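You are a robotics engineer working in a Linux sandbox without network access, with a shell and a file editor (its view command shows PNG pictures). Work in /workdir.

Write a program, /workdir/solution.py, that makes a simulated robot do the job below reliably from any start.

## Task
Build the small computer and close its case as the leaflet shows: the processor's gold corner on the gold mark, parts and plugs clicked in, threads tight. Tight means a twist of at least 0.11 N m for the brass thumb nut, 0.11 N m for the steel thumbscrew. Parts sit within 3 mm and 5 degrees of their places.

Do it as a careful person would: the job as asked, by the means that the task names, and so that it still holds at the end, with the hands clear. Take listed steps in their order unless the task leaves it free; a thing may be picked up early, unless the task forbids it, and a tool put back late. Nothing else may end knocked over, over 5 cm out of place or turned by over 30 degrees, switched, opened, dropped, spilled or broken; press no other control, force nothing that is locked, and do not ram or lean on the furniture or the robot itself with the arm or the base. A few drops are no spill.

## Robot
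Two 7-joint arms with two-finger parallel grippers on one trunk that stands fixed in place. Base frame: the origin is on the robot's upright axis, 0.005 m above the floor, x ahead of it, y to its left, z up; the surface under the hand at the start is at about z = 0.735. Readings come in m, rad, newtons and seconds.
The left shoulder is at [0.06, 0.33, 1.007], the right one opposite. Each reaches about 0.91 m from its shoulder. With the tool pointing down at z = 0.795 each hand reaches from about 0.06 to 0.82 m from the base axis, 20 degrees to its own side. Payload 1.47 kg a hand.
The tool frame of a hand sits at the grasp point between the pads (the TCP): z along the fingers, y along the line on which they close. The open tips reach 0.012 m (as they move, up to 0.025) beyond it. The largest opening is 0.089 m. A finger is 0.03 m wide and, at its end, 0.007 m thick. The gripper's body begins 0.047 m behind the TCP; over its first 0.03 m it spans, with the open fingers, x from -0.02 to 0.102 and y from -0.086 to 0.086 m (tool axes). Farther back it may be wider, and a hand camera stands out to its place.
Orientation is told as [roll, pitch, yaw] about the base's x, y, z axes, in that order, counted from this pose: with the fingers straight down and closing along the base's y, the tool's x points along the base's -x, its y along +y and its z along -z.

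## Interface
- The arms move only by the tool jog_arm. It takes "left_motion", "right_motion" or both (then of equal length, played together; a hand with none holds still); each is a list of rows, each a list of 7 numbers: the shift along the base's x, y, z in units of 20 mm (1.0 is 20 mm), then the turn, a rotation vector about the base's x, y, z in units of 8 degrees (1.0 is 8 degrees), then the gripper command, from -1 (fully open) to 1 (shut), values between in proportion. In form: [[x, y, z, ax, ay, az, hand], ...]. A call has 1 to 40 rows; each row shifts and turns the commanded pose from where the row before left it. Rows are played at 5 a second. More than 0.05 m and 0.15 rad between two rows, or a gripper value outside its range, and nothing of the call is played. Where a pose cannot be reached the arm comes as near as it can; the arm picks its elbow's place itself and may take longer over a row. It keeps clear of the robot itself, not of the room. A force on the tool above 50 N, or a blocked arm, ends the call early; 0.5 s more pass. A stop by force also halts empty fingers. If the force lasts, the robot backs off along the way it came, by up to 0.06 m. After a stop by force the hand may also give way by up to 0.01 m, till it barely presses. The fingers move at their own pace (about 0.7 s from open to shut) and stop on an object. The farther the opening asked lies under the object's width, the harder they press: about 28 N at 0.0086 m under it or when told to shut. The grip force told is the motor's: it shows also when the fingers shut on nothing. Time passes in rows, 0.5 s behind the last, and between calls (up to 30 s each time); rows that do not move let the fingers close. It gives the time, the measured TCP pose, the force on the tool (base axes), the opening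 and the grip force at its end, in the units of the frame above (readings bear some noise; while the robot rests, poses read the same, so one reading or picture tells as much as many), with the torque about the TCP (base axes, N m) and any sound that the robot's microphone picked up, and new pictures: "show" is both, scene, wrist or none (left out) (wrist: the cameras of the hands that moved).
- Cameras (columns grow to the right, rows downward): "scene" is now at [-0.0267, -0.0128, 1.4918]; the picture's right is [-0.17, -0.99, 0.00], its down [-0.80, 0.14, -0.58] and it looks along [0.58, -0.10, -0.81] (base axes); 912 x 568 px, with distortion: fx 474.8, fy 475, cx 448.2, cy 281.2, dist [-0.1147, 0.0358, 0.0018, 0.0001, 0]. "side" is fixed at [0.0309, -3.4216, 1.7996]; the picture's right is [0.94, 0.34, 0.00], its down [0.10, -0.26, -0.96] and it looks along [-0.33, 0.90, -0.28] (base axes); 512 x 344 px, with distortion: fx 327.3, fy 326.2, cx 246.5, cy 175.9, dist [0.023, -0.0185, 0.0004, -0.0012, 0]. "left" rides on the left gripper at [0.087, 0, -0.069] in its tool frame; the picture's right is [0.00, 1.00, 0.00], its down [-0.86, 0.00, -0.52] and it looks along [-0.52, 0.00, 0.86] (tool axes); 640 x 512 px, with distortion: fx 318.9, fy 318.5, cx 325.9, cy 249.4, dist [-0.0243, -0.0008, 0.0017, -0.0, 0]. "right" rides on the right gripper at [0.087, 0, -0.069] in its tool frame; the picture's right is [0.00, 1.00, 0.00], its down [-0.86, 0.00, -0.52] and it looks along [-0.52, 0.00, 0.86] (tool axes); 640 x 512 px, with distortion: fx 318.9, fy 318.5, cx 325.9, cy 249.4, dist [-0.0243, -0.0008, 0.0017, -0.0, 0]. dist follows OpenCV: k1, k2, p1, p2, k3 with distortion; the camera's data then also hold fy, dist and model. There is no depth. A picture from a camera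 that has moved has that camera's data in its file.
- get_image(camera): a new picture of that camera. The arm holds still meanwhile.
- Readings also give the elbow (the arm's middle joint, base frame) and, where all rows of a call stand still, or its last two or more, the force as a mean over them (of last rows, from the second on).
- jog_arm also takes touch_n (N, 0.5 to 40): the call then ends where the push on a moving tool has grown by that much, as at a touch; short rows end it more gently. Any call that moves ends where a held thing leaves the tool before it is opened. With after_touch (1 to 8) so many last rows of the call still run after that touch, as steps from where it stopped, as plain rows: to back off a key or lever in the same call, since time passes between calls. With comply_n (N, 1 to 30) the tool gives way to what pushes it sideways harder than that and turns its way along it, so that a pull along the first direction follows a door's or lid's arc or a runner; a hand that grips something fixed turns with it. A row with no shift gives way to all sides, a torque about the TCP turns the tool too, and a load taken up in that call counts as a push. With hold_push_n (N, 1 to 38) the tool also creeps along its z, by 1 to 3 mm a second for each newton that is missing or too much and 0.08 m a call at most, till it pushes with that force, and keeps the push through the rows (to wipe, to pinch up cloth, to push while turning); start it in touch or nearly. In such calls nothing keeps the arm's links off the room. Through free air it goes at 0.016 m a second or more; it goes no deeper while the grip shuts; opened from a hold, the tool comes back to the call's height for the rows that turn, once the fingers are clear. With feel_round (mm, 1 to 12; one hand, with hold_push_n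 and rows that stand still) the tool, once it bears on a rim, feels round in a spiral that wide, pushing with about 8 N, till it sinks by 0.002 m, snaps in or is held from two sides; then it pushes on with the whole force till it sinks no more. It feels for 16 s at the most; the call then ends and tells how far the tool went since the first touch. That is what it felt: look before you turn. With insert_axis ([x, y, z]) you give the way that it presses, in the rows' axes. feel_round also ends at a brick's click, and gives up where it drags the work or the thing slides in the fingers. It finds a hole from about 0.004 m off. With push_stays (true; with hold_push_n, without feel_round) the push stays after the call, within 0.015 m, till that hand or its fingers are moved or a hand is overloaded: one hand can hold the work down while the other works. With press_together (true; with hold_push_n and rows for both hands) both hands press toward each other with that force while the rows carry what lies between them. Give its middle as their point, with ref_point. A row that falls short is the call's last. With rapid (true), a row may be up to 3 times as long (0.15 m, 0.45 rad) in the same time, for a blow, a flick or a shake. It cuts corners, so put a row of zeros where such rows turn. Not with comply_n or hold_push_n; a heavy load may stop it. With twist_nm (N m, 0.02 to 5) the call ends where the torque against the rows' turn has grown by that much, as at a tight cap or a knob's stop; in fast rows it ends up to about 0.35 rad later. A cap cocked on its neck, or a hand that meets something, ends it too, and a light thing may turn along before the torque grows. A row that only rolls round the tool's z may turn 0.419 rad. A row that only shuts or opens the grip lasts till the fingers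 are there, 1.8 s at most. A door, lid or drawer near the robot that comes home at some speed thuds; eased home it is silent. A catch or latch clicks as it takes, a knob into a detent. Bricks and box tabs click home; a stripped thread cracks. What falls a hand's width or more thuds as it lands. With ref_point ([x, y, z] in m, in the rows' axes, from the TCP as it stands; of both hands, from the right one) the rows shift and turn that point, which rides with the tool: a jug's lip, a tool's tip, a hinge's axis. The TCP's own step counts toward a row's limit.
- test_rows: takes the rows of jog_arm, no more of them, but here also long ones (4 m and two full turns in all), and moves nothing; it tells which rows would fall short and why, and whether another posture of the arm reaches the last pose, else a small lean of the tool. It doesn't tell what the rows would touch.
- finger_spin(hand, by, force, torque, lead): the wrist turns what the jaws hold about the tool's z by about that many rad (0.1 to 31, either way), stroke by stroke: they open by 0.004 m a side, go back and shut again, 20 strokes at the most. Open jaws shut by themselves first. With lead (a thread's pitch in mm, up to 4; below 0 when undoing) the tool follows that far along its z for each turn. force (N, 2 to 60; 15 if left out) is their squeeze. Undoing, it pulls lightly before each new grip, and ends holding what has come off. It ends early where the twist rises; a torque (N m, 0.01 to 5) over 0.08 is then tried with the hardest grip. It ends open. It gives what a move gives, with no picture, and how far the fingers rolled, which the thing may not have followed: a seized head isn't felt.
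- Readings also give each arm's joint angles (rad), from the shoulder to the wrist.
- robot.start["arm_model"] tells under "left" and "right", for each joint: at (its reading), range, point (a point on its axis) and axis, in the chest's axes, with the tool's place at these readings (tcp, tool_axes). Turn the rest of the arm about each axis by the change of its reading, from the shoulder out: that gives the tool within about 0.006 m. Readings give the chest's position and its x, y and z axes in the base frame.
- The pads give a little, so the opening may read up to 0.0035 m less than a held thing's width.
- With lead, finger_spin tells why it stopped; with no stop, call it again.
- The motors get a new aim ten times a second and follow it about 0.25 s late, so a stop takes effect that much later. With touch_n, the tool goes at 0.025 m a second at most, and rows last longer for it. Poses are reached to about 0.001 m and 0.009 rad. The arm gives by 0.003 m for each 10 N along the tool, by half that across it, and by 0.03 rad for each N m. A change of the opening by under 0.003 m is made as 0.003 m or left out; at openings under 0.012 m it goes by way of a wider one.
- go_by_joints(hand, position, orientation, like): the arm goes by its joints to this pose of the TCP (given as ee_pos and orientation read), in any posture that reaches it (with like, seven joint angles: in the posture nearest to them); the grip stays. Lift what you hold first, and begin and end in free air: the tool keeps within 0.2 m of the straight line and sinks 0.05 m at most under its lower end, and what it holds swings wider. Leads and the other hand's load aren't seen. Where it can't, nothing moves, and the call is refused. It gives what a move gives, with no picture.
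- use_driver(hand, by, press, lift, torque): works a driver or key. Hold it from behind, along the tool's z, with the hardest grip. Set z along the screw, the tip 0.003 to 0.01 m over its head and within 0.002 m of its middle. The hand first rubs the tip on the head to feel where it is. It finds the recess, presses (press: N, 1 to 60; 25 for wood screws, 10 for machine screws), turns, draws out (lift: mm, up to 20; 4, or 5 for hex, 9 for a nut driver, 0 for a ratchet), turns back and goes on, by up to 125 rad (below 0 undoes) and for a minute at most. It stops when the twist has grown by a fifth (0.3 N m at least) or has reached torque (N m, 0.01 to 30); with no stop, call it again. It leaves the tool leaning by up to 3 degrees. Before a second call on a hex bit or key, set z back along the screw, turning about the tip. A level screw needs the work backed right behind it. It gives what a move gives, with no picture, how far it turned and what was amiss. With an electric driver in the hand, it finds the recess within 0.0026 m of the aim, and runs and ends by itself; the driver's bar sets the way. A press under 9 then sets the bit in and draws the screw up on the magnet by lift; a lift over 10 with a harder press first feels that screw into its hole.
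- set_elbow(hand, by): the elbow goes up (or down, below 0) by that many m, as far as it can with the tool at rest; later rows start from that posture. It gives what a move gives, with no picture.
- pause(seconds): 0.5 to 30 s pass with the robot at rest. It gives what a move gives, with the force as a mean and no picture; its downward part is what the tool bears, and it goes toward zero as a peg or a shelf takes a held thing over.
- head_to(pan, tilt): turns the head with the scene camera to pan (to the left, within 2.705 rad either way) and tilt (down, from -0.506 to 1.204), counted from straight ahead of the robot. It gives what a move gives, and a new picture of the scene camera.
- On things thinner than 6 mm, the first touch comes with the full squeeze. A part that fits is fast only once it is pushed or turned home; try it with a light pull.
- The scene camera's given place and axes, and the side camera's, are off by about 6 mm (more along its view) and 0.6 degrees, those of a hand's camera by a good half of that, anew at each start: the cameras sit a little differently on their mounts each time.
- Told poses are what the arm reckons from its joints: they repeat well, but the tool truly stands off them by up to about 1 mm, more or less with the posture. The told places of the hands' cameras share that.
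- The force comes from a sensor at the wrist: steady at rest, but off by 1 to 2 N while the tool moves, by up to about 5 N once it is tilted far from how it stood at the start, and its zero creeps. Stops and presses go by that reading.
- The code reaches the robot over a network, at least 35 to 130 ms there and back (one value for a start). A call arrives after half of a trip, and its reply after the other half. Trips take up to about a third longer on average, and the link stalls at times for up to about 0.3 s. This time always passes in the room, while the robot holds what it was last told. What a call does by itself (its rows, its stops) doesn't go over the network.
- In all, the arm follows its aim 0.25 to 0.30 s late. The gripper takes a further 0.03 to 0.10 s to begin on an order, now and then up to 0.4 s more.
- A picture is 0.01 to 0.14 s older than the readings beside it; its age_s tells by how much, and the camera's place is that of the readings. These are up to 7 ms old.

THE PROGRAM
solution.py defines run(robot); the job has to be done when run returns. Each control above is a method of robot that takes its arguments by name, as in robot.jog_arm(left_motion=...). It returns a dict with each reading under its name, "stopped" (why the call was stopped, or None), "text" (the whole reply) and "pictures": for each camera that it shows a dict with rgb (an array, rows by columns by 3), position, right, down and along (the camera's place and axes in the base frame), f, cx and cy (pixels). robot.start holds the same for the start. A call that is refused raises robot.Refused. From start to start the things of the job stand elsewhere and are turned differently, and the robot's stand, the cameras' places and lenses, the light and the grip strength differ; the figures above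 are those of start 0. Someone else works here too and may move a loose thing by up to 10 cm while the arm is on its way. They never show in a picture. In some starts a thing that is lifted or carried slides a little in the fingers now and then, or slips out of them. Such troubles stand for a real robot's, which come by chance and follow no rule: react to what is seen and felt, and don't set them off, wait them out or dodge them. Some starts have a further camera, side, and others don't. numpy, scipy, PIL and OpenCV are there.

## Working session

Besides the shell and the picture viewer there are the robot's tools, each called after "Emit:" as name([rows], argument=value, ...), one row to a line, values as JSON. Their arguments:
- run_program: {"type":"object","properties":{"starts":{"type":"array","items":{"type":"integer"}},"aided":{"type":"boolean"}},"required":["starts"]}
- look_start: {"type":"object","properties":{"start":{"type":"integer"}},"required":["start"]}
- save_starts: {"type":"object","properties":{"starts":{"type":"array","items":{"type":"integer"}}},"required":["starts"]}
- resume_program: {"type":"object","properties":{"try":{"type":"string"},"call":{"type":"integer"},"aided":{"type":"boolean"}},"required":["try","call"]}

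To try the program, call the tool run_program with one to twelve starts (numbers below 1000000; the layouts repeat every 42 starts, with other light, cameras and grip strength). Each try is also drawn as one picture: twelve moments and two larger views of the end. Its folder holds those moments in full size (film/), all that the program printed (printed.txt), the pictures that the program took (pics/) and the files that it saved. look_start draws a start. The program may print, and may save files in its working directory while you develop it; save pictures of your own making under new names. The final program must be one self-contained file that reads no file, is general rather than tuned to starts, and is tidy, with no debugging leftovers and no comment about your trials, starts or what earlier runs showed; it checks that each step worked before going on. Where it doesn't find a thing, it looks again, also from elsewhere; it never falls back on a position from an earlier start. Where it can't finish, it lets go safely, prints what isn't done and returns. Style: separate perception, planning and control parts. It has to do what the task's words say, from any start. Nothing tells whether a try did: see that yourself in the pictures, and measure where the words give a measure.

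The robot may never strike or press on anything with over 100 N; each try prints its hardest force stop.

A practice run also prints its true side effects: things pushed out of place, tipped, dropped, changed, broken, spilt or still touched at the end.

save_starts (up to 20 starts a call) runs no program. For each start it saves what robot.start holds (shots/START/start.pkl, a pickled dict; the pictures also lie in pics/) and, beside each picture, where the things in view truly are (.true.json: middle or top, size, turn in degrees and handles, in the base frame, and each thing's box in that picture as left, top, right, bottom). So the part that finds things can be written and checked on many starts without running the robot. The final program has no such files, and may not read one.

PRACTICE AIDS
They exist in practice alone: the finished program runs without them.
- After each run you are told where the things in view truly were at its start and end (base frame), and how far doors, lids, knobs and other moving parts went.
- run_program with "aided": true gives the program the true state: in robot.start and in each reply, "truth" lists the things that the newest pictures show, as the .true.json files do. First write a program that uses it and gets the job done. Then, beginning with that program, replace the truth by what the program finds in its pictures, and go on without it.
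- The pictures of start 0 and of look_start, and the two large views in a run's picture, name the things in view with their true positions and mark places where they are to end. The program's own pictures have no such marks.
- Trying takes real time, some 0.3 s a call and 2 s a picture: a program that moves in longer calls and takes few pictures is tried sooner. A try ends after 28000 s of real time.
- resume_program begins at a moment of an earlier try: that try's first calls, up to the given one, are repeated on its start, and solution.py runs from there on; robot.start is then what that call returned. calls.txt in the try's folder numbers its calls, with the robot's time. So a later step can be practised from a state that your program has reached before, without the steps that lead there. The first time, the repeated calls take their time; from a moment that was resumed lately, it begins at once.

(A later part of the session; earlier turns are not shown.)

```bash
cd /workdir && wc -l src/*.py && cat src/f_scene.py
```

```text
   116 src/a_geometry.py
   146 src/b_solids.py
    34 src/c0_gripper.py
   102 src/c1_shapes.py
   139 src/c2_parts.py
   211 src/d_vision.py
   159 src/e_detect.py
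   265 src/f_scene.py
    90 src/k_kinematics.py
   131 src/m_paths.py
   314 src/n_grasps.py
   158 src/r_hand.py
   512 src/s_skills.py
    28 src/t_job.py
  2405 total
BENCH_HEIGHT = 0.738
BENCH_BY_CASE = shift_mm(-242, 645)
LEAST_MERIT, SURE_MERIT = 0.25, 0.42


class Scene:
    """Where the things are, as far as the pictures have shown."""

    def __init__(self, parts):
        self.case, self.bench, self.leaflet, self.tray = (Thing(*named) for named in (
            ("case", CASE), ("bench", BENCH), ("leaflet", LEAFLET), ("tray", TRAY)))
        self.card_rack, self.disk_rack = Thing("card holder", CARD_RACK), Thing("disk holder", DISK_RACK)
        self.parts, self.hood = parts, next(part for part in parts if part.shape is HOOD)
        self.things = [self.case, self.bench, self.leaflet, self.tray, self.card_rack, self.disk_rack, *parts]

    @property
    def level(self):
        return self.case.T[2, 3]

    def scenery(self, *without):
        return Shape.join([FLOOR] + [thing.placed for thing in self.things if thing.T is not None and thing not in without])

    def held_by(self, thing):
        return [part for part in self.parts if part.home and part.home[0] == thing.name]

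    def holder_of(self, part):
        return next((thing for thing in self.things if part in self.held_by(thing)), None)

    def is_behind_case(self, part):
        x, y, _ = apply(inverse(self.case.T) @ part.T, part.middle)
        return x > 0.118 and abs(y) < 0.2

    def nearest_place(self, part):
        """Of the poses in the case that seat a part, the one nearest to how it stands."""
        return min((part.seat @ twin for twin in part.twins), key=lambda place: gap(self.case.T @ place, part.T)[1])

    def is_in_place(self, part, distance=0.0022, angle=3 * DEG):
        return np.all(np.less(gap(self.case.T @ self.nearest_place(part), part.T), (distance, angle)))

    def laden(self, thing):
        """The shape of a thing with the parts that it holds, and the scenery round them."""
        held = self.held_by(thing)
        return Shape.join([thing.shape, *(part.shape.at(part.home[1]) for part in held)]), self.scenery(thing, *held)

    def move(self, thing, T):
        """Gives a thing a new pose, or none; the parts that it holds go with it."""
        thing.T = T
        for part in self.held_by(thing):
            part.T = None if T is None else T @ part.home[1]

    def obstacles(self, *without):
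        """Coarse boxes for the arms to keep off; until the case is found, room for any layout."""
        if self.case.T is None:
            walls = [WALLS[:1].at(flat_pose(x, 0.5, 0.7, yaw * DEG)) for x, yaw in ((0.1, 16), (0.65, -16))]
            return Shape.join([TRUNK, *walls, Shape.of(box((150, 2000), 3000, (0, 900), GREY), box((720, 2000), 3000, (0, 1010), GREY))])
        boxes = [TRUNK, WALLS.at(self.bench.T), CASE_BULK.at(self.case.T)]
        if self.hood.T is None or self.disk_rack.T is None:
            boxes.append(BENCH.at(self.bench.T @ shift(z=0.16)))
        return Shape.join(boxes + [thing.placed[thing.shape.hard] if thing.shape.hard.sum() < 5 else thing.bounds.at(thing.T)
                                   for thing in self.things[1:] if thing.T is not None and thing not in without
                                   and (thing.T[2, 3] < self.level + 0.06 or thing is self.hood)])

    def finger_obstacles(self, part):
        """All that the fingers must keep off when they handle a part; they may graze the bench."""
        return Shape.join([self.scenery(part, self.bench), Shape.join([BENCH, WALLS]).at(self.bench.T @ shift_mm(z=-1))])

    def find_case(self, views):
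        """Finds the case roughly; the bench and the leaflet get a first place beside it."""
        ground = Shape.of(box(9000, 9000, (700, 725), BENCH_BLUE))
        T = sweep(CASE, shift(0.57, 0, BENCH_HEIGHT), 0.22, 30, views, ground)[1]
        fit = fit_shape(CASE, T, freedom(T, (7, 7, 9), (0.3, 0.3, 2)), clearest_views(views, CASE.at(T), ground, 1), ground, 5, 2)
        log("find_case", round(fit.support, 2), fit.count, pp(fit.T))  #DEV
        if fit.support > 0.4 and fit.count > 500:
            self.case.T = flat_pose(*fit.T[:3, 3], yaw_of(fit.T))
            self.bench.T, self.leaflet.T = self.case.T @ BENCH_BY_CASE, self.case.T @ shift(0.18, 0.33)
        return self.case.T is not None

    def calibrate(self, views, shifts, turns):
        """Fits the case in each view, then solves for its pose and for the errors of the cameras' mounts."""
        mounts = list({id(view.mount): view.mount for view in views}.values())
        ground = FLOOR.at(shift(z=self.level))
        ground.colour = BENCH.colour
        fits = [fit_shape(CASE, self.case.T, freedom(self.case.T, shifts, turns), [view], ground, 5, 2) for view in views]
        usable = [(view, fit) for view, fit in zip(views, fits) if fit.count > 300 and fit.support > 0.4]
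        arm_error = np.diag(np.repeat((0.35 * MM, 0.04 * DEG), 3) ** 2)
        weights = [np.linalg.cholesky(np.linalg.inv(9 * fit.covariance + arm_error)).T for _, fit in usable]

        def residuals(unknown):
            case, errors = twisted(self.case.T, unknown[:6]), unknown[6:].reshape(-1, 6)
            mount_of = {id(mount): twisted(np.eye(4), error) for mount, error in zip(mounts, errors)}
            apart = [case[2, :2] / (0.03 * DEG), (errors / np.repeat((8 * MM, 0.5 * DEG), 3)).ravel()]
            for (view, fit), weight in zip(usable, weights):
                seen = view.told @ mount_of[id(view.mount)] @ inverse(view.T) @ fit.T
                apart.append(weight @ twist_between(case, seen))
                if view.touch is not None:
                    apart.append((apply(inverse(seen), view.touch)[2:] - BOARD_TOP * MM) / (0.1 * MM))
            return np.concatenate(apart)

        solution = least_squares(residuals, np.zeros(6 + 6 * len(mounts)), loss="soft_l1", x_scale=MM)
        log("calibrate", len(usable), np.array([f.support for f in fits]), "touch", np.array([apply(inverse(f.T), v.touch)[2] * 1e3 - 16 for v, f in usable if v.touch is not None]), "rms", np.sqrt(np.mean(solution.fun ** 2)).round(2), solution.x * 1e3)  #DEV
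        change = twisted(self.case.T, solution.x[:6]) @ inverse(self.case.T)
        for thing in self.things:
            thing.T = None if thing.T is None else change @ thing.T
        for mount, error in zip(mounts, solution.x[6:].reshape(-1, 6)):
            mount[:] = twisted(np.eye(4), error)
        return all(sum(view.mount is mount for view, _ in usable) >= 4 for mount in mounts)

    def fit(self, thing, guess, free, views, tries=1):
        shape, scenery = self.laden(thing)
        views = clearest_views(views, shape.at(guess), scenery)
        fit = fit_shape(shape, guess, free, views, scenery, min(1.6 + 35 * thing.size, 6), tries)
        fit.colour = colour_agreement(shape.at(fit.T), views, scenery)
        fit.doubts = sum(gap(T, fit.T)[0] < 0.006 for T in thing.misses) + 5 * (scenery.distance(apply(fit.T, thing.middle)) < -MM)
        return fit

    def anchor(self, views):
        """For each view, the correction that puts the case in its place: the arm's error. Follows the case if it has slid."""
        def fit_each():
            shape = Shape.join([CASE, HOOD.at(self.hood.home[1])]) if self.hood.seated else CASE
            scenery = self.scenery(self.case, self.hood.seated and self.hood)
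            fits = [fit_shape(shape, self.case.T, freedom(self.case.T, 1.3, 0.18), [view], scenery, 5) for view in views]
            log("    anchor", *("%.2f %d %s" % (fit.support, fit.count, tw(self.case.T, fit.T)) for fit in fits))  #DEV
            return fits, max(fits, key=lambda fit: fit.count)

        fits, widest = fit_each()
        if widest.count > 150 and widest.support < 0.4:
            found = self.search(self.case, [self.case.T], 0.11, 30, views)
            if found.support > widest.support + 0.08:
                self.move(self.case, flat_pose(*found.T[:2, 3], self.level, yaw_of(found.T)))
                fits, widest = fit_each()
        good = [fit.count > 80 and fit.support > 0.3 for fit in fits]
        drift = sum(twist_between(self.case.T, fit.T) * usable for fit, usable in zip(fits, good)) / 4
        self.move(self.case, twisted(self.case.T, drift * (1, 1, 0, 0, 0, 1)))
        return [self.case.T @ inverse(fit.T) if usable else np.eye(4) for fit, usable in zip(fits, good)]

    def follow(self, thing, views, shifts, turns, frame=None, further=4):
        """Fits a thing near where it is thought to be, or further off if it is not there; tells its support, or 0 if it is not seen."""
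        frame = shift(*apply(thing.T, thing.middle)) if frame is None else frame
        free = freedom(thing.T, shifts, turns, frame)
        near, far = self.fit(thing, thing.T, free, views), self.fit(thing, thing.T, (free.T * further).T, views, 3)
        fit = max(near, far, key=lambda fit: fit.support * np.sqrt(max(near.count, far.count))
                  - 0.17 * np.linalg.norm(twist_between(thing.T, fit.T) @ np.linalg.pinv(free)))
        log("    follow", thing.name, "near %.2f far %.2f c %.2f n %d" % (near.support, far.support, fit.colour, fit.count), "moved", tw(frame, fit.T @ inverse(thing.T) @ frame))  #DEV
        note_fit(self, thing, fit, views)  #DEV
        seen = (fit.support - 0.18) * np.sqrt(fit.count) > 1.2 and (fit.colour > 0.1 or fit.support > 0.45)
        if seen:
            self.move(thing, fit.T)
        return fit.support * seen

    def is_perched(self, thing, T):
        """Whether a loose thing would lie on or lean against something other than the bench."""
        return thing.shape.at(T).corners()[:, 2].min() > self.level + 0.003 or thing.slant(T, thing.rests) > 10 * DEG

    def follow_resting(self, part, views):
        """Fits a part that rests on something, after the holder that it stands in; tells its support."""
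        holder = self.holder_of(part)
        if holder not in (None, self.case) and not self.follow(holder, views, (1, 1, 0), (0, 0, 0.4)):
            return 0
        height, tilt = (1.5, 3) if not holder and self.is_perched(part, part.T) else (0.3, 0.1)
        return self.follow(part, views, (1.5, 1.5, height), (tilt, tilt, 0.05 / part.size), further=(4, 4, 1, 1, 1, 4))

    def settle(self, part, views):
        """Lets a loose part tilt or rise, if that fits the views clearly better."""
        frame = shift(*apply(part.T, part.middle))
        level, free = (self.fit(part, part.T, freedom(part.T, *play, frame), views, 3)
                       for play in (((2, 2, 0.1), (0, 0, 3)), (2, (4, 4, 3))))
        log("    settle", part.name, "%.2f %.2f" % (level.support, free.support), tw(part.T, level.T), tw(part.T, free.T))  #DEV
        part.T = free.T if free.support > level.support + 0.08 else level.T

    def orient(self, part, views):
        """Tells by its markings which way round a part lies whose outline does not show that."""
        if part.shape in MARKINGS:
            (ways, marks), scenery = MARKINGS[part.shape], self.scenery(part)
            views = clearest_views(views, part.placed, scenery, 12 if part.shape is FAN else 4)
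            log("    orient", part.name, np.array([sum(marks(part.T @ way, view, scenery) for view in views) for way in ways]))  #DEV
            best = max(ways, key=lambda way: sum(marks(part.T @ way, view, scenery) for view in views))
            part.T, part.home = part.T @ best, part.home and (part.home[0], part.home[1] @ best)

    def search(self, thing, guesses, reach, leeway, views):
        """The best fit of a thing that rests near one of the guesses."""
        shape, scenery = self.laden(thing)
        found = sorted((sweep(shape, T, reach, leeway, views, scenery) for T in guesses), key=lambda hit: -hit[0])
        log("  swept", [((apply(T, thing.middle)[:2] * 1e3).astype(int).tolist(), round(s, 2)) for s, T in found[:4]])  #DEV
        fits, play = [Fit(None)], 1.2 + 8 * thing.size
        for score, T in found[:3 + len(found) // 12]:
            if score > 0.6 * found[0][0]:
                height, tilt = (4, 7) if self.is_perched(thing, T) else (0.1, 0)
                free = freedom(T, (play, play, height), (tilt, tilt, 1.5 + 0.1 / thing.size), shift(*apply(T, thing.middle)))
                fits += [self.fit(thing, T @ way, free, views) for way in turns(1 + (thing is self.hood))]
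        fits.sort(key=lambda fit: -fit.merit)
        log("search", thing.name, *("(%.2f s%.2f c%.2f n%d %s)" % (f.merit, f.support, f.colour, f.count, (apply(f.T, thing.middle) * 1e3).round()) for f in fits[:3] if f.T is not None))  #DEV
        return fits[0]

    def find_near(self, thing, guesses, leeway, views):
        """Finds a large thing within some 14 cm of a guess, by a finer search if need be; tells whether it was found."""
        fit = self.search(thing, guesses, 0.14, leeway, views)
        if fit.support < 0.35:
            tiles = [shift(x, y) @ T for T in guesses for x, y in itertools.product((-0.085, 0, 0.085), repeat=2)]
            fit = max(fit, self.search(thing, tiles, 0.045, leeway, views), key=lambda fit: fit.support)
        if fit.support > 0.22:
            self.move(thing, fit.T)
        return fit.support > 0.22

    def find_fixtures(self, views):
        """Finds the bench, the leaflet, the hood and the holders, with the parts that stand in them."""
        self.move(self.case, self.case.T)
        self.bench.T, self.leaflet.T = self.case.T @ BENCH_BY_CASE, None
        self.bench.T = fit_shape(BENCH, self.bench.T, freedom(self.bench.T, (8, 8, 0), (0, 0, 0.3), self.case.T), views,
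                                 Shape.join([self.scenery(self.bench), TRUNK]), 12).T
        return all([self.find_near(thing, [self.case.T @ shift(x, y) for x in xs], leeway, views) for thing, xs, y, leeway in (
            (self.hood, (-0.08, 0.04, 0.16), -0.43, 90), (self.leaflet, (0.22,), 0.33, 15), (self.tray, (-0.17,), 0.11, 15),
            (self.disk_rack, (-0.1,), 0.42, 60), (self.card_rack, (0.08,), 0.37, 45))])

    def bench_spots(self, part, views):
        """The places on the bench that have a part's colours."""
        hiding = Shape.join([TRUNK, self.scenery(part, self.bench)[1:]])
        height = part.shape.at(part.rests[0]).centre[:, 2].max()
        grid = apply(self.bench.T, np.dstack(np.broadcast_arrays(*np.ogrid[0:0.6:0.003, -1.24:-0.01:0.003], height)))
        return colour_spots(part.shape, np.median(part.bounds.half), grid, views, hiding, 10 if part.pitch else 6) - height * Z

    def ledges(self, part, spacing):
        """The places on other things onto which a part may have fallen."""
        scenery, patch = self.scenery(part), spacing * np.mgrid[-0.5:0.5:5j, -0.5:0.5:5j, 0:1].reshape(3, -1).T
        steps = spacing * np.mgrid[-6:7, -6:7].reshape(2, -1).T
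        for x, y in [] if part.fall is None else part.fall[:2] + steps[np.hypot(*steps.T) < 0.125]:
            height = 3 - np.percentile(scenery.cast(np.array((x, y, 3)), unit(patch + (self.level - 3) * Z))[0], 35)
            if height > self.level + 0.003:
                yield x, y, height

    def fit_at_home(self, part, views):
        """The fit of a part in its holder, which is looked for first."""
        holder = self.holder_of(part)
        if not holder or holder is not self.case and not self.find_near(holder, [holder.T], 90, views):
            return Fit(None)
        T = holder.T @ part.home[1]
        fit = self.fit(part, T, freedom(T, 1.5, 1.5), views, 2)
        log("  at home", part.name, "s%.2f c%.2f n%d" % (fit.support, fit.colour, fit.count), tw(T, fit.T))  #DEV
        fit.support += -0.1 if holder is self.case else 0.1
        return fit

    def find(self, part, views):
        """Finds a part in its holder, lying on the bench or where it fell, or leaning; tells the merit of the best fit."""
        def weigh(places, poses, handicap):
            fit = self.search(part, [shift(*place) @ T for place in places for T in poses], reach, 180, views)
            ranked.append((fit.merit - handicap, fit))
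            ranked.sort(key=lambda entry: -entry[0])

        at_home, reach = self.fit_at_home(part, views), 0.8 * min(part.size, 0.025)
        ranked = [(at_home.merit + 0.08, at_home)]
        for places, thorough, handicap in ((self.bench_spots(part, views), 2, 0), (list(self.ledges(part, 2 * reach)), 1, 0.05)):
            for count, rest in enumerate(part.rests):
                if count < thorough or ranked[0][0] < SURE_MERIT + 0.08:
                    weigh(places, [rest], handicap)
        for _, fit in ranked[:3]:
            if fit.merit > 0.6 * LEAST_MERIT and ranked[0][0] < SURE_MERIT:
                weigh([(*apply(fit.T, part.middle)[:2], part.shape.at(fit.T).corners()[:, 2].min())], part.leanings(), 0.05)
        best = ranked[0][1]
        if best.merit > LEAST_MERIT:
            part.T, part.astray = best.T, best.merit < SURE_MERIT
            if best is not at_home:
                part.home = None
                self.settle(part, views)
            if best is not at_home or part.shape is not MEMORY:
                self.orient(part, views)
        return best.merit
```

```bash
cd /workdir && cat src/s_skills.py
```

```text
LEEWAY = 1.8 * MM  # how well the height of a held part is known
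TIGHT = 0.16       # N m
LEAST_STROKES, MOST_STROKES = 6, 60
CASE_GRIP, CASE_DRAW = pinch((-112, -25, 19), -Z, X, 2)[0], 0.037
BOARD_TOUCH = pinch((-78, 35, BOARD_TOP), -Z, Y, 0)[0]
CELL_ROLLS = [20 * DEG] * 22  # the round cell clicks in only one way up


class Builder:
    """The skills of the two hands. Each one checks its result and raises Failed if that is amiss."""

    def __init__(self, robot):
        readings = dict(robot.start)
        self.hands = [Hand(robot, side, readings) for side in ("left", "right")]
        self.scene = Scene(parts_in_order())
        self.planner = Planner(self.scene, self.hands)
        self.search_distances = itertools.cycle((0.38, 0.3, 0.5))
        self.case_drawn = False

    def look(self, hand):
        return hand.look(self.planner.partner(hand))

    def look_at_case(self, *hands):
        """A view by each hand, with the arms' errors taken out by the look of the case."""
        views = [self.look(hand) for hand in hands]
        for hand, view, change in zip(hands, views, self.scene.anchor(views)):
            hand.correct(change)
            view.correct(change)
        return views

    def rise(self, hand):
        """Lifts a hand until it is clear of everything."""
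        clear = self.planner.way_up(hand)
        if gap(clear, hand.aim)[0] > 0:
            hand.glide(clear, rest=0)

    def go(self, hand, *poses):
        """Brings a hand to the first pose from above, in a posture that suits the later ones too."""
        self.rise(hand)
        if not self.planner.partner(hand).part:
            self.park(self.planner.partner(hand))
        route = self.planner.route(hand, poses)
        if not route:
            self.park(hand)
            route = self.planner.route(hand, poses)
        if not route:
            self.planner.failures.append((hand, poses[:2][-1]))
            raise Failed(f"the {hand.side} arm has no free way")
        hand.swing(*route)
        if gap(hand.aim, poses[0])[0] > 0.003:
            hand.glide(poses[0])

    def carry(self, hand, goal, then):
        """Takes the held part to a goal, from where the tool will go on through other poses."""
        self.park(self.planner.partner(hand))
        way = self.planner.carrying(hand.part, hand.part.T, goal)
        if not way:
            return self.go(hand, goal @ hand.grip.T, *then)
        hand.glide(*(T @ hand.grip.T for T in way), pace=0.08, **({} if hand.part.meeting is None else {"touch_n": 7}))

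    def is_parked(self, hand):
        return gap(hand.T, self.planner.parking(hand))[0] < 0.03

    def park(self, hand):
        if not self.is_parked(hand):
            self.rise(hand)
            hand.swing(*self.planner.route(hand, [self.planner.parking(hand)]) or ())

    def view_from(self, hand, target, sights):
        """A view from the first of some sights that the hand gets to, in a list that is empty if it gets to none."""
        self.rise(hand)
        route = self.planner.route_to_see(hand, target, sights)
        hand.swing(*route)
        return [self.look(hand)] if route else []

    def view_from_above(self, hand, target, distance):
        sights = [(bearing(180, tilt), distance + further, [bearing(side)])
                  for further in (0, 0.06) for tilt in (0, 15, 30) for side in (0, -50, 50)]
        return self.view_from(hand, target, sights)

    def view_bench(self, hand, distance=0.45):
        """Views of the hand's half of the bench."""
        self.park(self.planner.partner(hand))
        self.rise(hand)
        hand.set_opening(0)
        inner, outer = (0.1, 0.4) if hand.side == "left" else (-0.16, -0.42)
        return [view for x, y in ((-0.17, outer), (0.14, outer), (0.19, inner), (-0.17, inner))
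                for view in self.view_from_above(hand, apply(self.scene.case.T, (x, y, 0)), distance)]

    def view_case(self, hand):
        """Views of the case from all sides."""
        yaw, side, views = yaw_of(self.scene.case.T) / DEG, 1 if hand.side == "left" else -1, []
        for azimuth, tilt, toward in ((180, 30, 60), (90, 30, 0), (0, 15, 0), (-90, 15, -90), (150, 30, -135)):
            sights = [(bearing(yaw + side * azimuth, tilt * share), distance, [bearing(yaw + side * toward * share)])
                      for share in (1, 0.6) for distance in (0.27, 0.31, 0.35, 0.39)]
            views += self.view_from(hand, apply(self.scene.case.T, (0, 0.02, 0.02)), sights)
        return views

    def view_touching(self, hand):
        """A view of the case while the finger tips touch its board: it ties the camera to the fingers."""
        T = self.scene.case.T @ BOARD_TOUCH.T
        self.go(hand, backward(T, 0.012), T)
        touched = hand.touch(-Z * 0.02, 2.5, 0.006)
        view = self.look(hand)
        view.touch = apply(hand.T, Z * tip_reach(0)) if touched else None
        return view

    def survey(self):
        """Finds the case, calibrates both cameras on it and finds everything else."""
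        left, scene = self.hands[0], self.scene
        self.park(self.hands[1])
        left.set_opening(0)
        if not any(scene.find_case(self.view_from_above(left, np.array((x, y, BENCH_HEIGHT)), 0.45))
                   for x, y in ((0.52, 0.05), (0.6, -0.05), (0.42, 0), (0.55, 0.15))):
            raise Failed("the case was not found")
        views = [view for hand in self.hands for view in self.view_bench(hand) + self.view_case(hand)]
        if not scene.calibrate(views, (7, 7, 8), (0.3, 0.3, 2)):
            raise Failed("the cameras could not be calibrated")
        if not scene.find_fixtures(views):
            views += [view for hand in self.hands for view in self.view_bench(hand, 0.55)]
            if not scene.find_fixtures(views):
                raise Failed("the hood or a holder was not found")
        scene.calibrate(views + [self.view_touching(hand) for hand in self.hands[::-1]], 1.5, 0.2)
        for part in sorted(scene.parts, key=lambda part: -np.prod(part.bounds.half)):
            if part.T is None:
                scene.find(part, views)
            elif part.shape is PROCESSOR:
                scene.orient(part, views)

    def view_round(self, part, distance):
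        """Views from above on either side of the place of a part, by the nearer hand."""
        point, distance = np.r_[apply(part.T, part.middle)[:2], self.scene.level], distance + part.size
        hand = self.hands[int(point[1] < 0)]
        self.park(self.planner.partner(hand))
        self.rise(hand)
        hand.set_opening(0)
        return [view for y in (-0.2, 0.2) for view in self.view_from_above(hand, point + distance * np.array((-0.1, y, 0)), distance)]

    def search(self, part, views=()):
        """Looks for a part that is not where it was thought to be: round that place, then all over the bench."""
        part.home, part.origin = part.home or part.origin, None
        scene, views = self.scene, list(views)
        if part.T is not None:
            views += self.view_round(part, 0.33)
            if part is scene.hood and not part.home and scene.find_near(part, [flat_pose(*part.T[:2, 3], scene.level, yaw_of(part.T))], 90, views):
                part.astray = False
                return
            if scene.find(part, views) > SURE_MERIT:
                return
        distance = next(self.search_distances)
        views += [view for hand in self.hands for view in self.view_bench(hand, distance)]
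        merit = scene.find(part, views)
        if LEAST_MERIT < merit < SURE_MERIT:
            merit = scene.find(part, views + self.view_round(part, 0.24))
        part.astray = merit < LEAST_MERIT
        if part.astray:
            part.misses.clear()
            raise Failed(f"the {part.name} was not found")

    def back_off(self, hand, part, reason):
        """Gives up a grasp, and notes that it failed."""
        self.planner.failures.append((hand, hand.aim))
        part.misses.append(part.T)
        part.astray = True
        hand.jog([backward(hand.aim, APPROACH)], touch_n=7)
        raise Failed(reason)

    def grasp(self, stance, part):
        """Goes in along the fingers, shuts them and checks that they hold the part."""
        hand, T = stance.hand, stance.tool(part.T)
        hand.glide(stance.tool(part.T, 0.035), rest=0)
        if hand.touch((T - hand.aim)[:3, 3], 6, 0.02) and gap(hand.T, T)[0] > 0.003:
            self.back_off(hand, part, "the fingers met something")
        hand.set_opening(0)
        if not max(-0.004, MM - stance.grip.width) < hand.width - stance.grip.width < 0.002:
            hand.set_opening(stance.opening)
            self.back_off(hand, part, "the fingers missed it")
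        centred = twist_between(T, hand.T) * (1, 0, 1, 0, 1, 0)
        hand.part, hand.grip, hand.fumbles = part, Grip(twisted(stance.grip.T, centred), stance.grip.width), 0
        part.origin, part.home, part.fall = part.home, None, None

    def lift(self, hand, height):
        """Lifts the held part with a light pull. If it does not come, it is on its thread already or else it is let go."""
        part, low = hand.part, hand.aim
        part.engaged = False
        if hand.jog([shift(z=height) @ low], touch_n=14)["stopped"]:
            hand.jog([low], pace=0.03)
            part.engaged = part.pitch and self.scene.is_in_place(part, 0.008, 0.4)
            if not part.engaged:
                hand.let_go(min(hand.width + 0.008, WIDEST))
                self.back_off(hand, part, f"the {part.name} is caught")

    def pick(self, part, plan):
        """Picks a part up after a close look, in the stance that `plan` gives; tells that stance."""
        views = []
        for least_support, leeway in ((0.46, 0.004), (0.42, 0.004), (0, 0.006), (0, 0.012)):
            if part.T is None or part.astray:
                self.search(part, views)
            stance, planned = plan(), part.T
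            if stance is None:
                part.astray = True
                part.misses.append(part.T)
                raise Failed(f"the fingers have no room to take the {part.name}")
            hand, T = stance.hand, stance.tool(part.T)
            log("  pick", hand.side, [*part.grips, *part.spare_grips, stance.grip].index(stance.grip), "cost %.2f width %.1f open %.1f" % (stance.cost, stance.grip.width * 1e3, stance.opening * 1e3), pp(T))  #DEV
            self.rise(hand)
            hand.set_opening(stance.opening)
            self.go(hand, backward(T, APPROACH), T, *stance.later)
            views = [self.look(hand)]
            part.astray = self.scene.follow_resting(part, views) <= least_support * (not part.home)
            if not part.astray and np.all(np.less(gap(planned, part.T), (leeway, 0.15))):
                self.grasp(stance, part)
                self.lift(hand, 0.01 if stance.later else 0.03)
                return stance
        raise Failed(f"it could not be told where the {part.name} lies")

    def lay_down(self, hand):
        """Lowers the held part until it touches, and lets it go."""
        hand.touch(-Z * 0.25, 2.5, 0.008)
        hand.let_go(min(hand.grip.width + 0.014, WIDEST))
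        hand.jog([backward(hand.aim, APPROACH)], touch_n=7)

    def set_aside(self, hand):
        """Lays the held part down in a free place on the bench, or where it is if it cannot be taken there."""
        part, T = hand.part, None
        if self.planner.is_free(part):
            self.rise(hand)
            T = self.planner.free_place(hand)
        if T is not None:
            log("  set aside", pp(T))  #DEV
            self.go(hand, shift(z=0.015) @ T, T)
        self.lay_down(hand)
        part.astray, part.fall, part.origin = True, part.T[:3, 3] if T is None else None, None

    def draw_case(self):
        """Slides the case a little toward the robot, by its front wall."""
        hand, case = self.hands[1], self.scene.case
        T, self.case_drawn = case.T @ CASE_GRIP.T, True
        log("  draw case")  #DEV
        self.rise(hand)
        hand.set_opening(0.014)
        self.go(hand, backward(T, 0.035), T)
        self.look_at_case(hand)
        if not hand.touch((T - hand.aim)[:3, 3], 6, 0.02):
            hand.set_opening(0)
            hand.jog([case.T @ shift(x=-CASE_DRAW) @ CASE_GRIP.T], pace=0.02)
            hand.ease()
            self.scene.move(case, case.T @ shift(x=(hand.T - T)[:3, 3] @ case.T[:3, 0]))
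            hand.set_opening(0.014)
        hand.glide(backward(hand.aim, APPROACH))
        self.scene.follow(case, self.view_case(hand), (2, 2, 0), (0, 0, 0.7))

    def make_room(self, part):
        """Moves the case or the hood if it stands too close to a part, and the screws if they would lie too close to the closed case."""
        scene, planner, hood = self.scene, self.planner, self.scene.hood
        for other in scene.parts[-2:] if part is hood else [part]:
            if other.T is None or other.astray:
                self.search(other)
            if scene.is_behind_case(other) and not (self.case_drawn or hood.seated) and planner.picking_cost(other, hood.T) > DESPERATE_COST:
                self.draw_case()
            if part is hood:
                cost = planner.picking_cost(other, scene.case.T @ hood.seat)
                if cost > SET_ASIDE_COST + 1 or cost > CRAMPED_COST and cost > planner.picking_cost(other, hood.T) + 1:
                    any_grip = dict.fromkeys(planner.costs_to_seat(other), 0)
                    self.set_aside(self.pick(other, lambda: planner.picking(other, any_grip)).hand)
            elif not hood.seated and hood.placed.distance(part.T[:3, 3]) < 0.12:
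                if planner.picking_cost(part, hood.T) > max(CRAMPED_COST - 1, planner.picking_cost(part, shift(y=-1) @ hood.T) + 1):
                    stance = self.pick(hood, planner.hood_removal)
                    stance.hand.glide(*stance.later, pace=0.08)
                    self.lay_down(stance.hand)

    def see_held(self, hand, views):
        """Finds how the part sits in the fingers, if the views show that; the cell mirrors its surroundings and cannot be told there."""
        if hand.part.shape is not CELL:
            self.scene.follow(hand.part, views, (1, 0.4, 1), (0.5, 2, 0.5), hand.T @ shift(z=0.015))
        hand.grip = Grip(inverse(hand.part.T) @ hand.T, hand.grip.width)

    def hand_over(self, giver, costs):
        """Passes the held part to the other hand, or sets it aside if that cannot take it."""
        part, taker = giver.part, self.planner.partner(giver)
        self.see_held(giver, [self.look(giver)])
        takings = sorted(self.planner.takings(part, giver, giver.grip, costs), key=lambda taking: taking.cost)[:6]
        meetings = [(*self.planner.meeting(giver, taking), taking) for taking in takings]
        meeting, cost, taking = min(meetings, key=lambda option: option[1] + option[2].cost, default=(None, np.inf, None))
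        if not np.isfinite(cost):
            return self.set_aside(giver)
        log("  hand over", (*part.grips, *part.spare_grips).index(taking.grip), "cost %.2f + %.2f" % (taking.cost, cost), pp(meeting @ giver.grip.T), pp(taking.tool(meeting)))  #DEV
        self.carry(giver, meeting, [meeting @ giver.grip.backed(APPROACH)])
        self.rise(taker)
        taker.set_opening(taking.opening)
        later = self.planner.carrying(part, part.T, self.scene.case.T @ part.seat)
        self.go(taker, taking.tool(part.T, 0.035) @ shift(z=-0.075), *map(taking.tool, [part.T, *later]))
        taker.glide(taking.tool(part.T, 0.035))
        if part.shape is not CELL:
            self.scene.follow(part, [self.look(taker)], 1.2, 1.5)
        self.grasp(taking, part)
        giver.let_go(min(giver.grip.width + GIVING_SLACK, WIDEST))
        giver.jog([backward(giver.aim, 2 * APPROACH)])
        if part.shape is PROCESSOR:
            self.scene.orient(part, [self.look(taker)])
            taker.grip = Grip(inverse(part.T) @ taker.T, taker.grip.width)

    def line_up(self, hand, place):
        """Brings the held part close over its place in the case, as both cameras see it."""
        part, watcher = hand.part, self.planner.partner(hand)
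        self.rise(watcher)
        watcher.set_opening(0)
        watcher.swing(*self.planner.route_to_watch(hand))
        log("  watch", "NOWATCH" * int(self.is_parked(watcher)))  #DEV
        for _ in range(3):
            self.see_held(hand, self.look_at_case(hand, watcher))
            error = twist_between(self.scene.case.T @ place, part.T)
            log("  over seat", tw(self.scene.case.T @ place, part.T))  #DEV
            if np.hypot(*error[:2]) < 0.003 and np.linalg.norm(error[3:5]) < 3 * DEG:
                break
            hand.glide(shift(z=part.depth + HOVER) @ self.scene.case.T @ place @ hand.grip.T)
        hand.glide(shift(z=part.depth + 0.002) @ self.scene.case.T @ place @ hand.grip.T, pace=0.02, rest=2)

    def lower(self, hand, seat, zero):
        """Lowers the held part until it rests in its seat. Where it sticks it is wiggled ever wider; past the rim it is also pushed."""
        part, home = hand.part, seat @ hand.grip.T
        rim, floor = home[2, 3] + part.depth - LEEWAY, home[2, 3] + part.rest + part.drop + LEEWAY
        lowest, free = np.inf, True
        for radius in np.array((0, 0.6, 1.2, 1.8, 2.6)) * MM:
            if radius:
                hand.wiggle(shift(z=(hand.T - home)[2, 3]) @ home, radius)
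                free, lowest = hand.T[2, 3] < lowest - 0.8 * MM, min(lowest, hand.T[2, 3])
                log("  wiggled %.1f" % (radius * 1e3), tw(seat, part.T), hand._reading("moment"))  #DEV
                hand.ease()
            if free and lowest > floor:
                hand.touch(Z * ((home - hand.T)[2, 3] - 0.003), 3, 0.006 + part.depth / 20)
                lowest = min(lowest, hand.T[2, 3])
                log("  down?", tw(seat, part.T))  #DEV
            if part.clicks and lowest < rim + MM * bool(radius):
                lowest = min(lowest, self.press(hand, zero, home[2, 3] - 0.002, 22))
            if hand.clicked or lowest < floor and (radius > MM or lowest < rim and part.meeting is None):
                return
        hand.glide(shift(z=part.depth + HOVER) @ home, pace=0.03)
        raise Failed(f"the {part.name} did not go into its seat")

    def press(self, hand, zero, floor, most):
        """Presses down, harder step by step, until there is a click or the tool has sunk to a height; tells how low it got."""
        force = 7
        while force <= most and not hand.clicked and hand.T[2, 3] > floor:
            before = hand.T[2, 3]
            hand.bear_down(force, zero)
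            log("    pressed", force, hand.force - zero, hand._reading("moment"), "sank %.1f" % ((before - hand.T[2, 3]) * 1e3), "over floor %.1f" % ((hand.T[2, 3] - floor) * 1e3), hand.clicked)  #DEV
            force += 5 * (hand.T[2, 3] > before - 1.2 * MM)
        lowest = hand.T[2, 3]
        hand.ease()
        return lowest

    def roll(self, hand, seat, angle):
        """Turns the cell by an angle in its holder."""
        middle = seat @ shift(*hand.part.middle)
        upright = min((seat @ grip.T for grip in hand.part.grips[2:]), key=lambda T: gap(T, hand.T)[1])
        back, forth = (middle @ turn(X * side * angle / 2) @ inverse(middle) @ upright for side in (-1, 1))
        hand.set_opening(0.012)
        hand.glide(back, rest=0)
        if not hand.clicked:
            hand.set_opening(0)
            hand.glide(shift(z=0.004) @ back, shift(z=0.004) @ forth)

    def click_in(self, hand, seat, zero):
        """Presses the held part home and tells whether it clicked. If it did not, it must rest squarely in its seat."""
        part = hand.part
        for angle in itertools.takewhile(lambda _: not hand.clicked, [0] + CELL_ROLLS * (part.shape is CELL)):
            if angle:
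                self.roll(hand, seat, angle)
            self.press(hand, zero, hand.T[2, 3] - 0.006, part.most)
        if not hand.clicked:
            part.T = resting = shift(z=part.rest) @ seat
            self.see_held(hand, [self.look(each) for each in self.hands])
            if np.any(np.greater(gap(resting, part.T), (0.0025, 3.5 * DEG))):
                hand.touch(Z * part.depth, 5, 0.01)
                hand.ease()
                if not hand.clicked:
                    raise Failed(f"the {part.name} stuck aslant in its seat")
        return hand.clicked

    def withdraw(self, hand, part):
        """Lifts the opened fingers off a part. A plug's lead may hang on them, so they first slide out from under it."""
        if part.meeting is None:
            return hand.glide(shift(z=0.04) @ hand.aim, pace=0.05)
        low = hand.aim
        for x, y in ((-20, 0), (-35, 0), (-35, -6), (10, 0), (-45, 0)):
            hand.jog([shift(*self.scene.case.T[:3, :3] @ (x, y, 3) * MM) @ low], touch_n=7)
            if not hand.touch(Z * 0.06, 4, 0.025):
                return
            hand.jog([shift(z=low[2, 3] - hand.aim[2, 3]) @ hand.aim], touch_n=7)
        raise Stuck("the lead is caught on the fingers")

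    def press_home(self, part):
        """Clicks in a part that rests in its seat, with the finger tips on its top; tells whether it clicked."""
        stance = self.planner.pressing(part)
        if stance is None:
            return False
        hand, T = stance.hand, stance.tool(self.scene.case.T @ part.seat)
        self.rise(hand)
        hand.set_opening(stance.grip.width)
        self.go(hand, shift(z=0.012) @ T, T)
        zero, hand.clicked = hand.force, False
        hand.touch(-Z * 0.015, 3, 0.01)
        log("  top at", tw(T, hand.T))  #DEV
        if (hand.T - T)[2, 3] < part.rest + 2 * LEEWAY:
            self.press(hand, zero, hand.T[2, 3] - 0.007, part.most)
        hand.glide(shift(z=0.03) @ hand.aim, pace=0.05)
        return hand.clicked

    def screw_down(self, hand, seat):
        """Starts the thread, then turns stroke by stroke with a new grip on its axis; tells whether it ran down and ended tight."""
        part, start, angles = hand.part, hand.part.T, np.linspace(0, STROKE, 15)
        self.park(self.planner.partner(hand))
        hand.jog([hand.loaded(start @ turn(-Z * angle) @ hand.grip.T, 3 * Z) for angle in angles])
        hand.ease()
        log("  started", tw(seat, part.T))  #DEV
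        axes = [facing(seat[:3, 2], side * hand.T[:3, 0], seat[:3, 3]) for side in (1, -1)]
        axis, grip = min(itertools.product(axes, part.grips), key=lambda pair: gap(pair[0] @ pair[1].T, hand.T)[1] + 0.01 * pair[1].cost)
        arc, stops = [axis @ turn(Z * angle) @ grip.T for angle in angles], []
        log("  centre by", tw(hand.T, arc[0]))  #DEV
        while len(stops) < MOST_STROKES and stops[-2:] != [True, True]:
            hand.set_opening(grip.width + 0.008)
            hand.glide(*(T for T in arc if gap(T, arc[-1])[1] < gap(hand.T, arc[-1])[1]), rest=0)
            hand.set_opening(0)
            m0 = hand._reading("moment")  #DEV
            stops.append(hand.jog(arc[-2::-1], rest=0, twist_nm=TIGHT)["short"])
            log("  stroke", len(stops), stops[-1], "turned %.2f" % gap(hand.T, arc[-1])[1], "F", hand.force, "M", m0, hand._reading("moment") - m0)  #DEV
            if len(stops) == LEAST_STROKES:
                hand.grip = Grip(inverse(shift(z=(start - seat)[2, 3]) @ axis) @ hand.T, grip.width)
                if not hand.touch(Z * 0.008, 4, 0.01):
                    raise Failed(f"the {part.name} did not take its thread")
                hand.jog([arc[0]], pace=0.03)
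        hand.let_go(grip.width + 0.008)
        return LEAST_STROKES * (not part.engaged) < len(stops) < MOST_STROKES

    def check_seat(self, part, place):
        """Whether a part that was let go is seen to lie in its place."""
        views = self.look_at_case(*(hand for hand in self.hands if not self.is_parked(hand)))
        part.T = self.scene.case.T @ place
        support = self.scene.follow(part, views, 1, 1)
        if part.shape is PROCESSOR:
            self.scene.orient(part, views)
        log("  RESULT", part.name, tw(self.scene.case.T @ place, part.T))  #DEV
        return support > 0.4 and self.scene.is_in_place(part)

    def put_in(self, stance):
        """Sets the held part into its seat, fastens it there and checks that."""
        hand, part, case = stance.hand, stance.hand.part, self.scene.case
        place = part.seat @ stance.twin
        log("  seat", "cost %.2f open %.1f" % (stance.cost, stance.opening * 1e3), pp(case.T @ place @ hand.grip.T))  #DEV
        if not part.engaged:
            self.carry(hand, shift(z=part.depth + HOVER) @ case.T @ place, [stance.tool(case.T @ part.seat), *stance.later])
            self.line_up(hand, place)
        seat, zero, hand.clicked, part.origin = case.T @ place, hand.force, False, ("case", shift(z=part.rest / 2) @ place)
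        if not part.engaged:
            self.lower(hand, seat, zero)
        log("  FELT", part.name, tw(seat, part.T))  #DEV
        part.seated = self.screw_down(hand, seat) if part.pitch else part.clicks and self.click_in(hand, seat, zero)
        hand.let_go(min(stance.opening, hand.grip.width + 0.012))
        self.withdraw(hand, part)
        in_place = self.check_seat(part, place)
        if not part.rest:
            part.seated = in_place
        elif part.clicks and not hand.clicked:
            part.seated = False
            part.seated = self.press_home(part)
        if not part.seated:
            part.astray, part.fall = True, part.T[:3, 3]
            raise Failed(f"the {part.name} is not fast in its seat")
        self.park(self.planner.partner(hand))

    def take_stock(self, part):
        """Makes sure of what the hands hold after a failure, and of where a part is."""
        for hand in self.hands:
            if hand.part:
                hand.fumbles += 1
                hand.set_opening(0)
                self.lift(hand, 0.01)
            if hand.part and (hand.part is not part or hand.fumbles > 2 and self.planner.is_free(part)):
                self.set_aside(hand)
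        if not part.seated and (part.T is None or part.astray):
            self.search(part)
            part.seated = not part.rest and self.scene.is_in_place(part)

    def bring_in(self, part):
        """Takes a part to its seat, from where it lies or from the hand that has it."""
        if not any(hand.part for hand in self.hands):
            self.make_room(part)
        costs = self.planner.costs_to_seat(part)
        for _ in range(5):
            hand = next((hand for hand in self.hands if hand.part), None) or self.pick(part, lambda: self.planner.picking(part, costs)).hand
            stance = self.planner.seating(part, hand, hand.grip)
            if stance:
                return self.put_in(stance)
            self.hand_over(hand, costs)
        raise Failed(f"no grip was found that can seat the {part.name}")

    def install(self, part):
        self.take_stock(part)
        if not part.seated:
            self.bring_in(part)
        part.home, part.astray = ("case", self.scene.nearest_place(part)), False
        self.scene.move(self.scene.case, self.scene.case.T)
        self.planner.failures.clear()

    def stand_clear(self):
        """Lays down whatever is still held and takes both hands away."""
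        for hand in self.hands:
            if hand.part:
                self.set_aside(hand)
        for hand in self.hands:
            self.park(hand)
```

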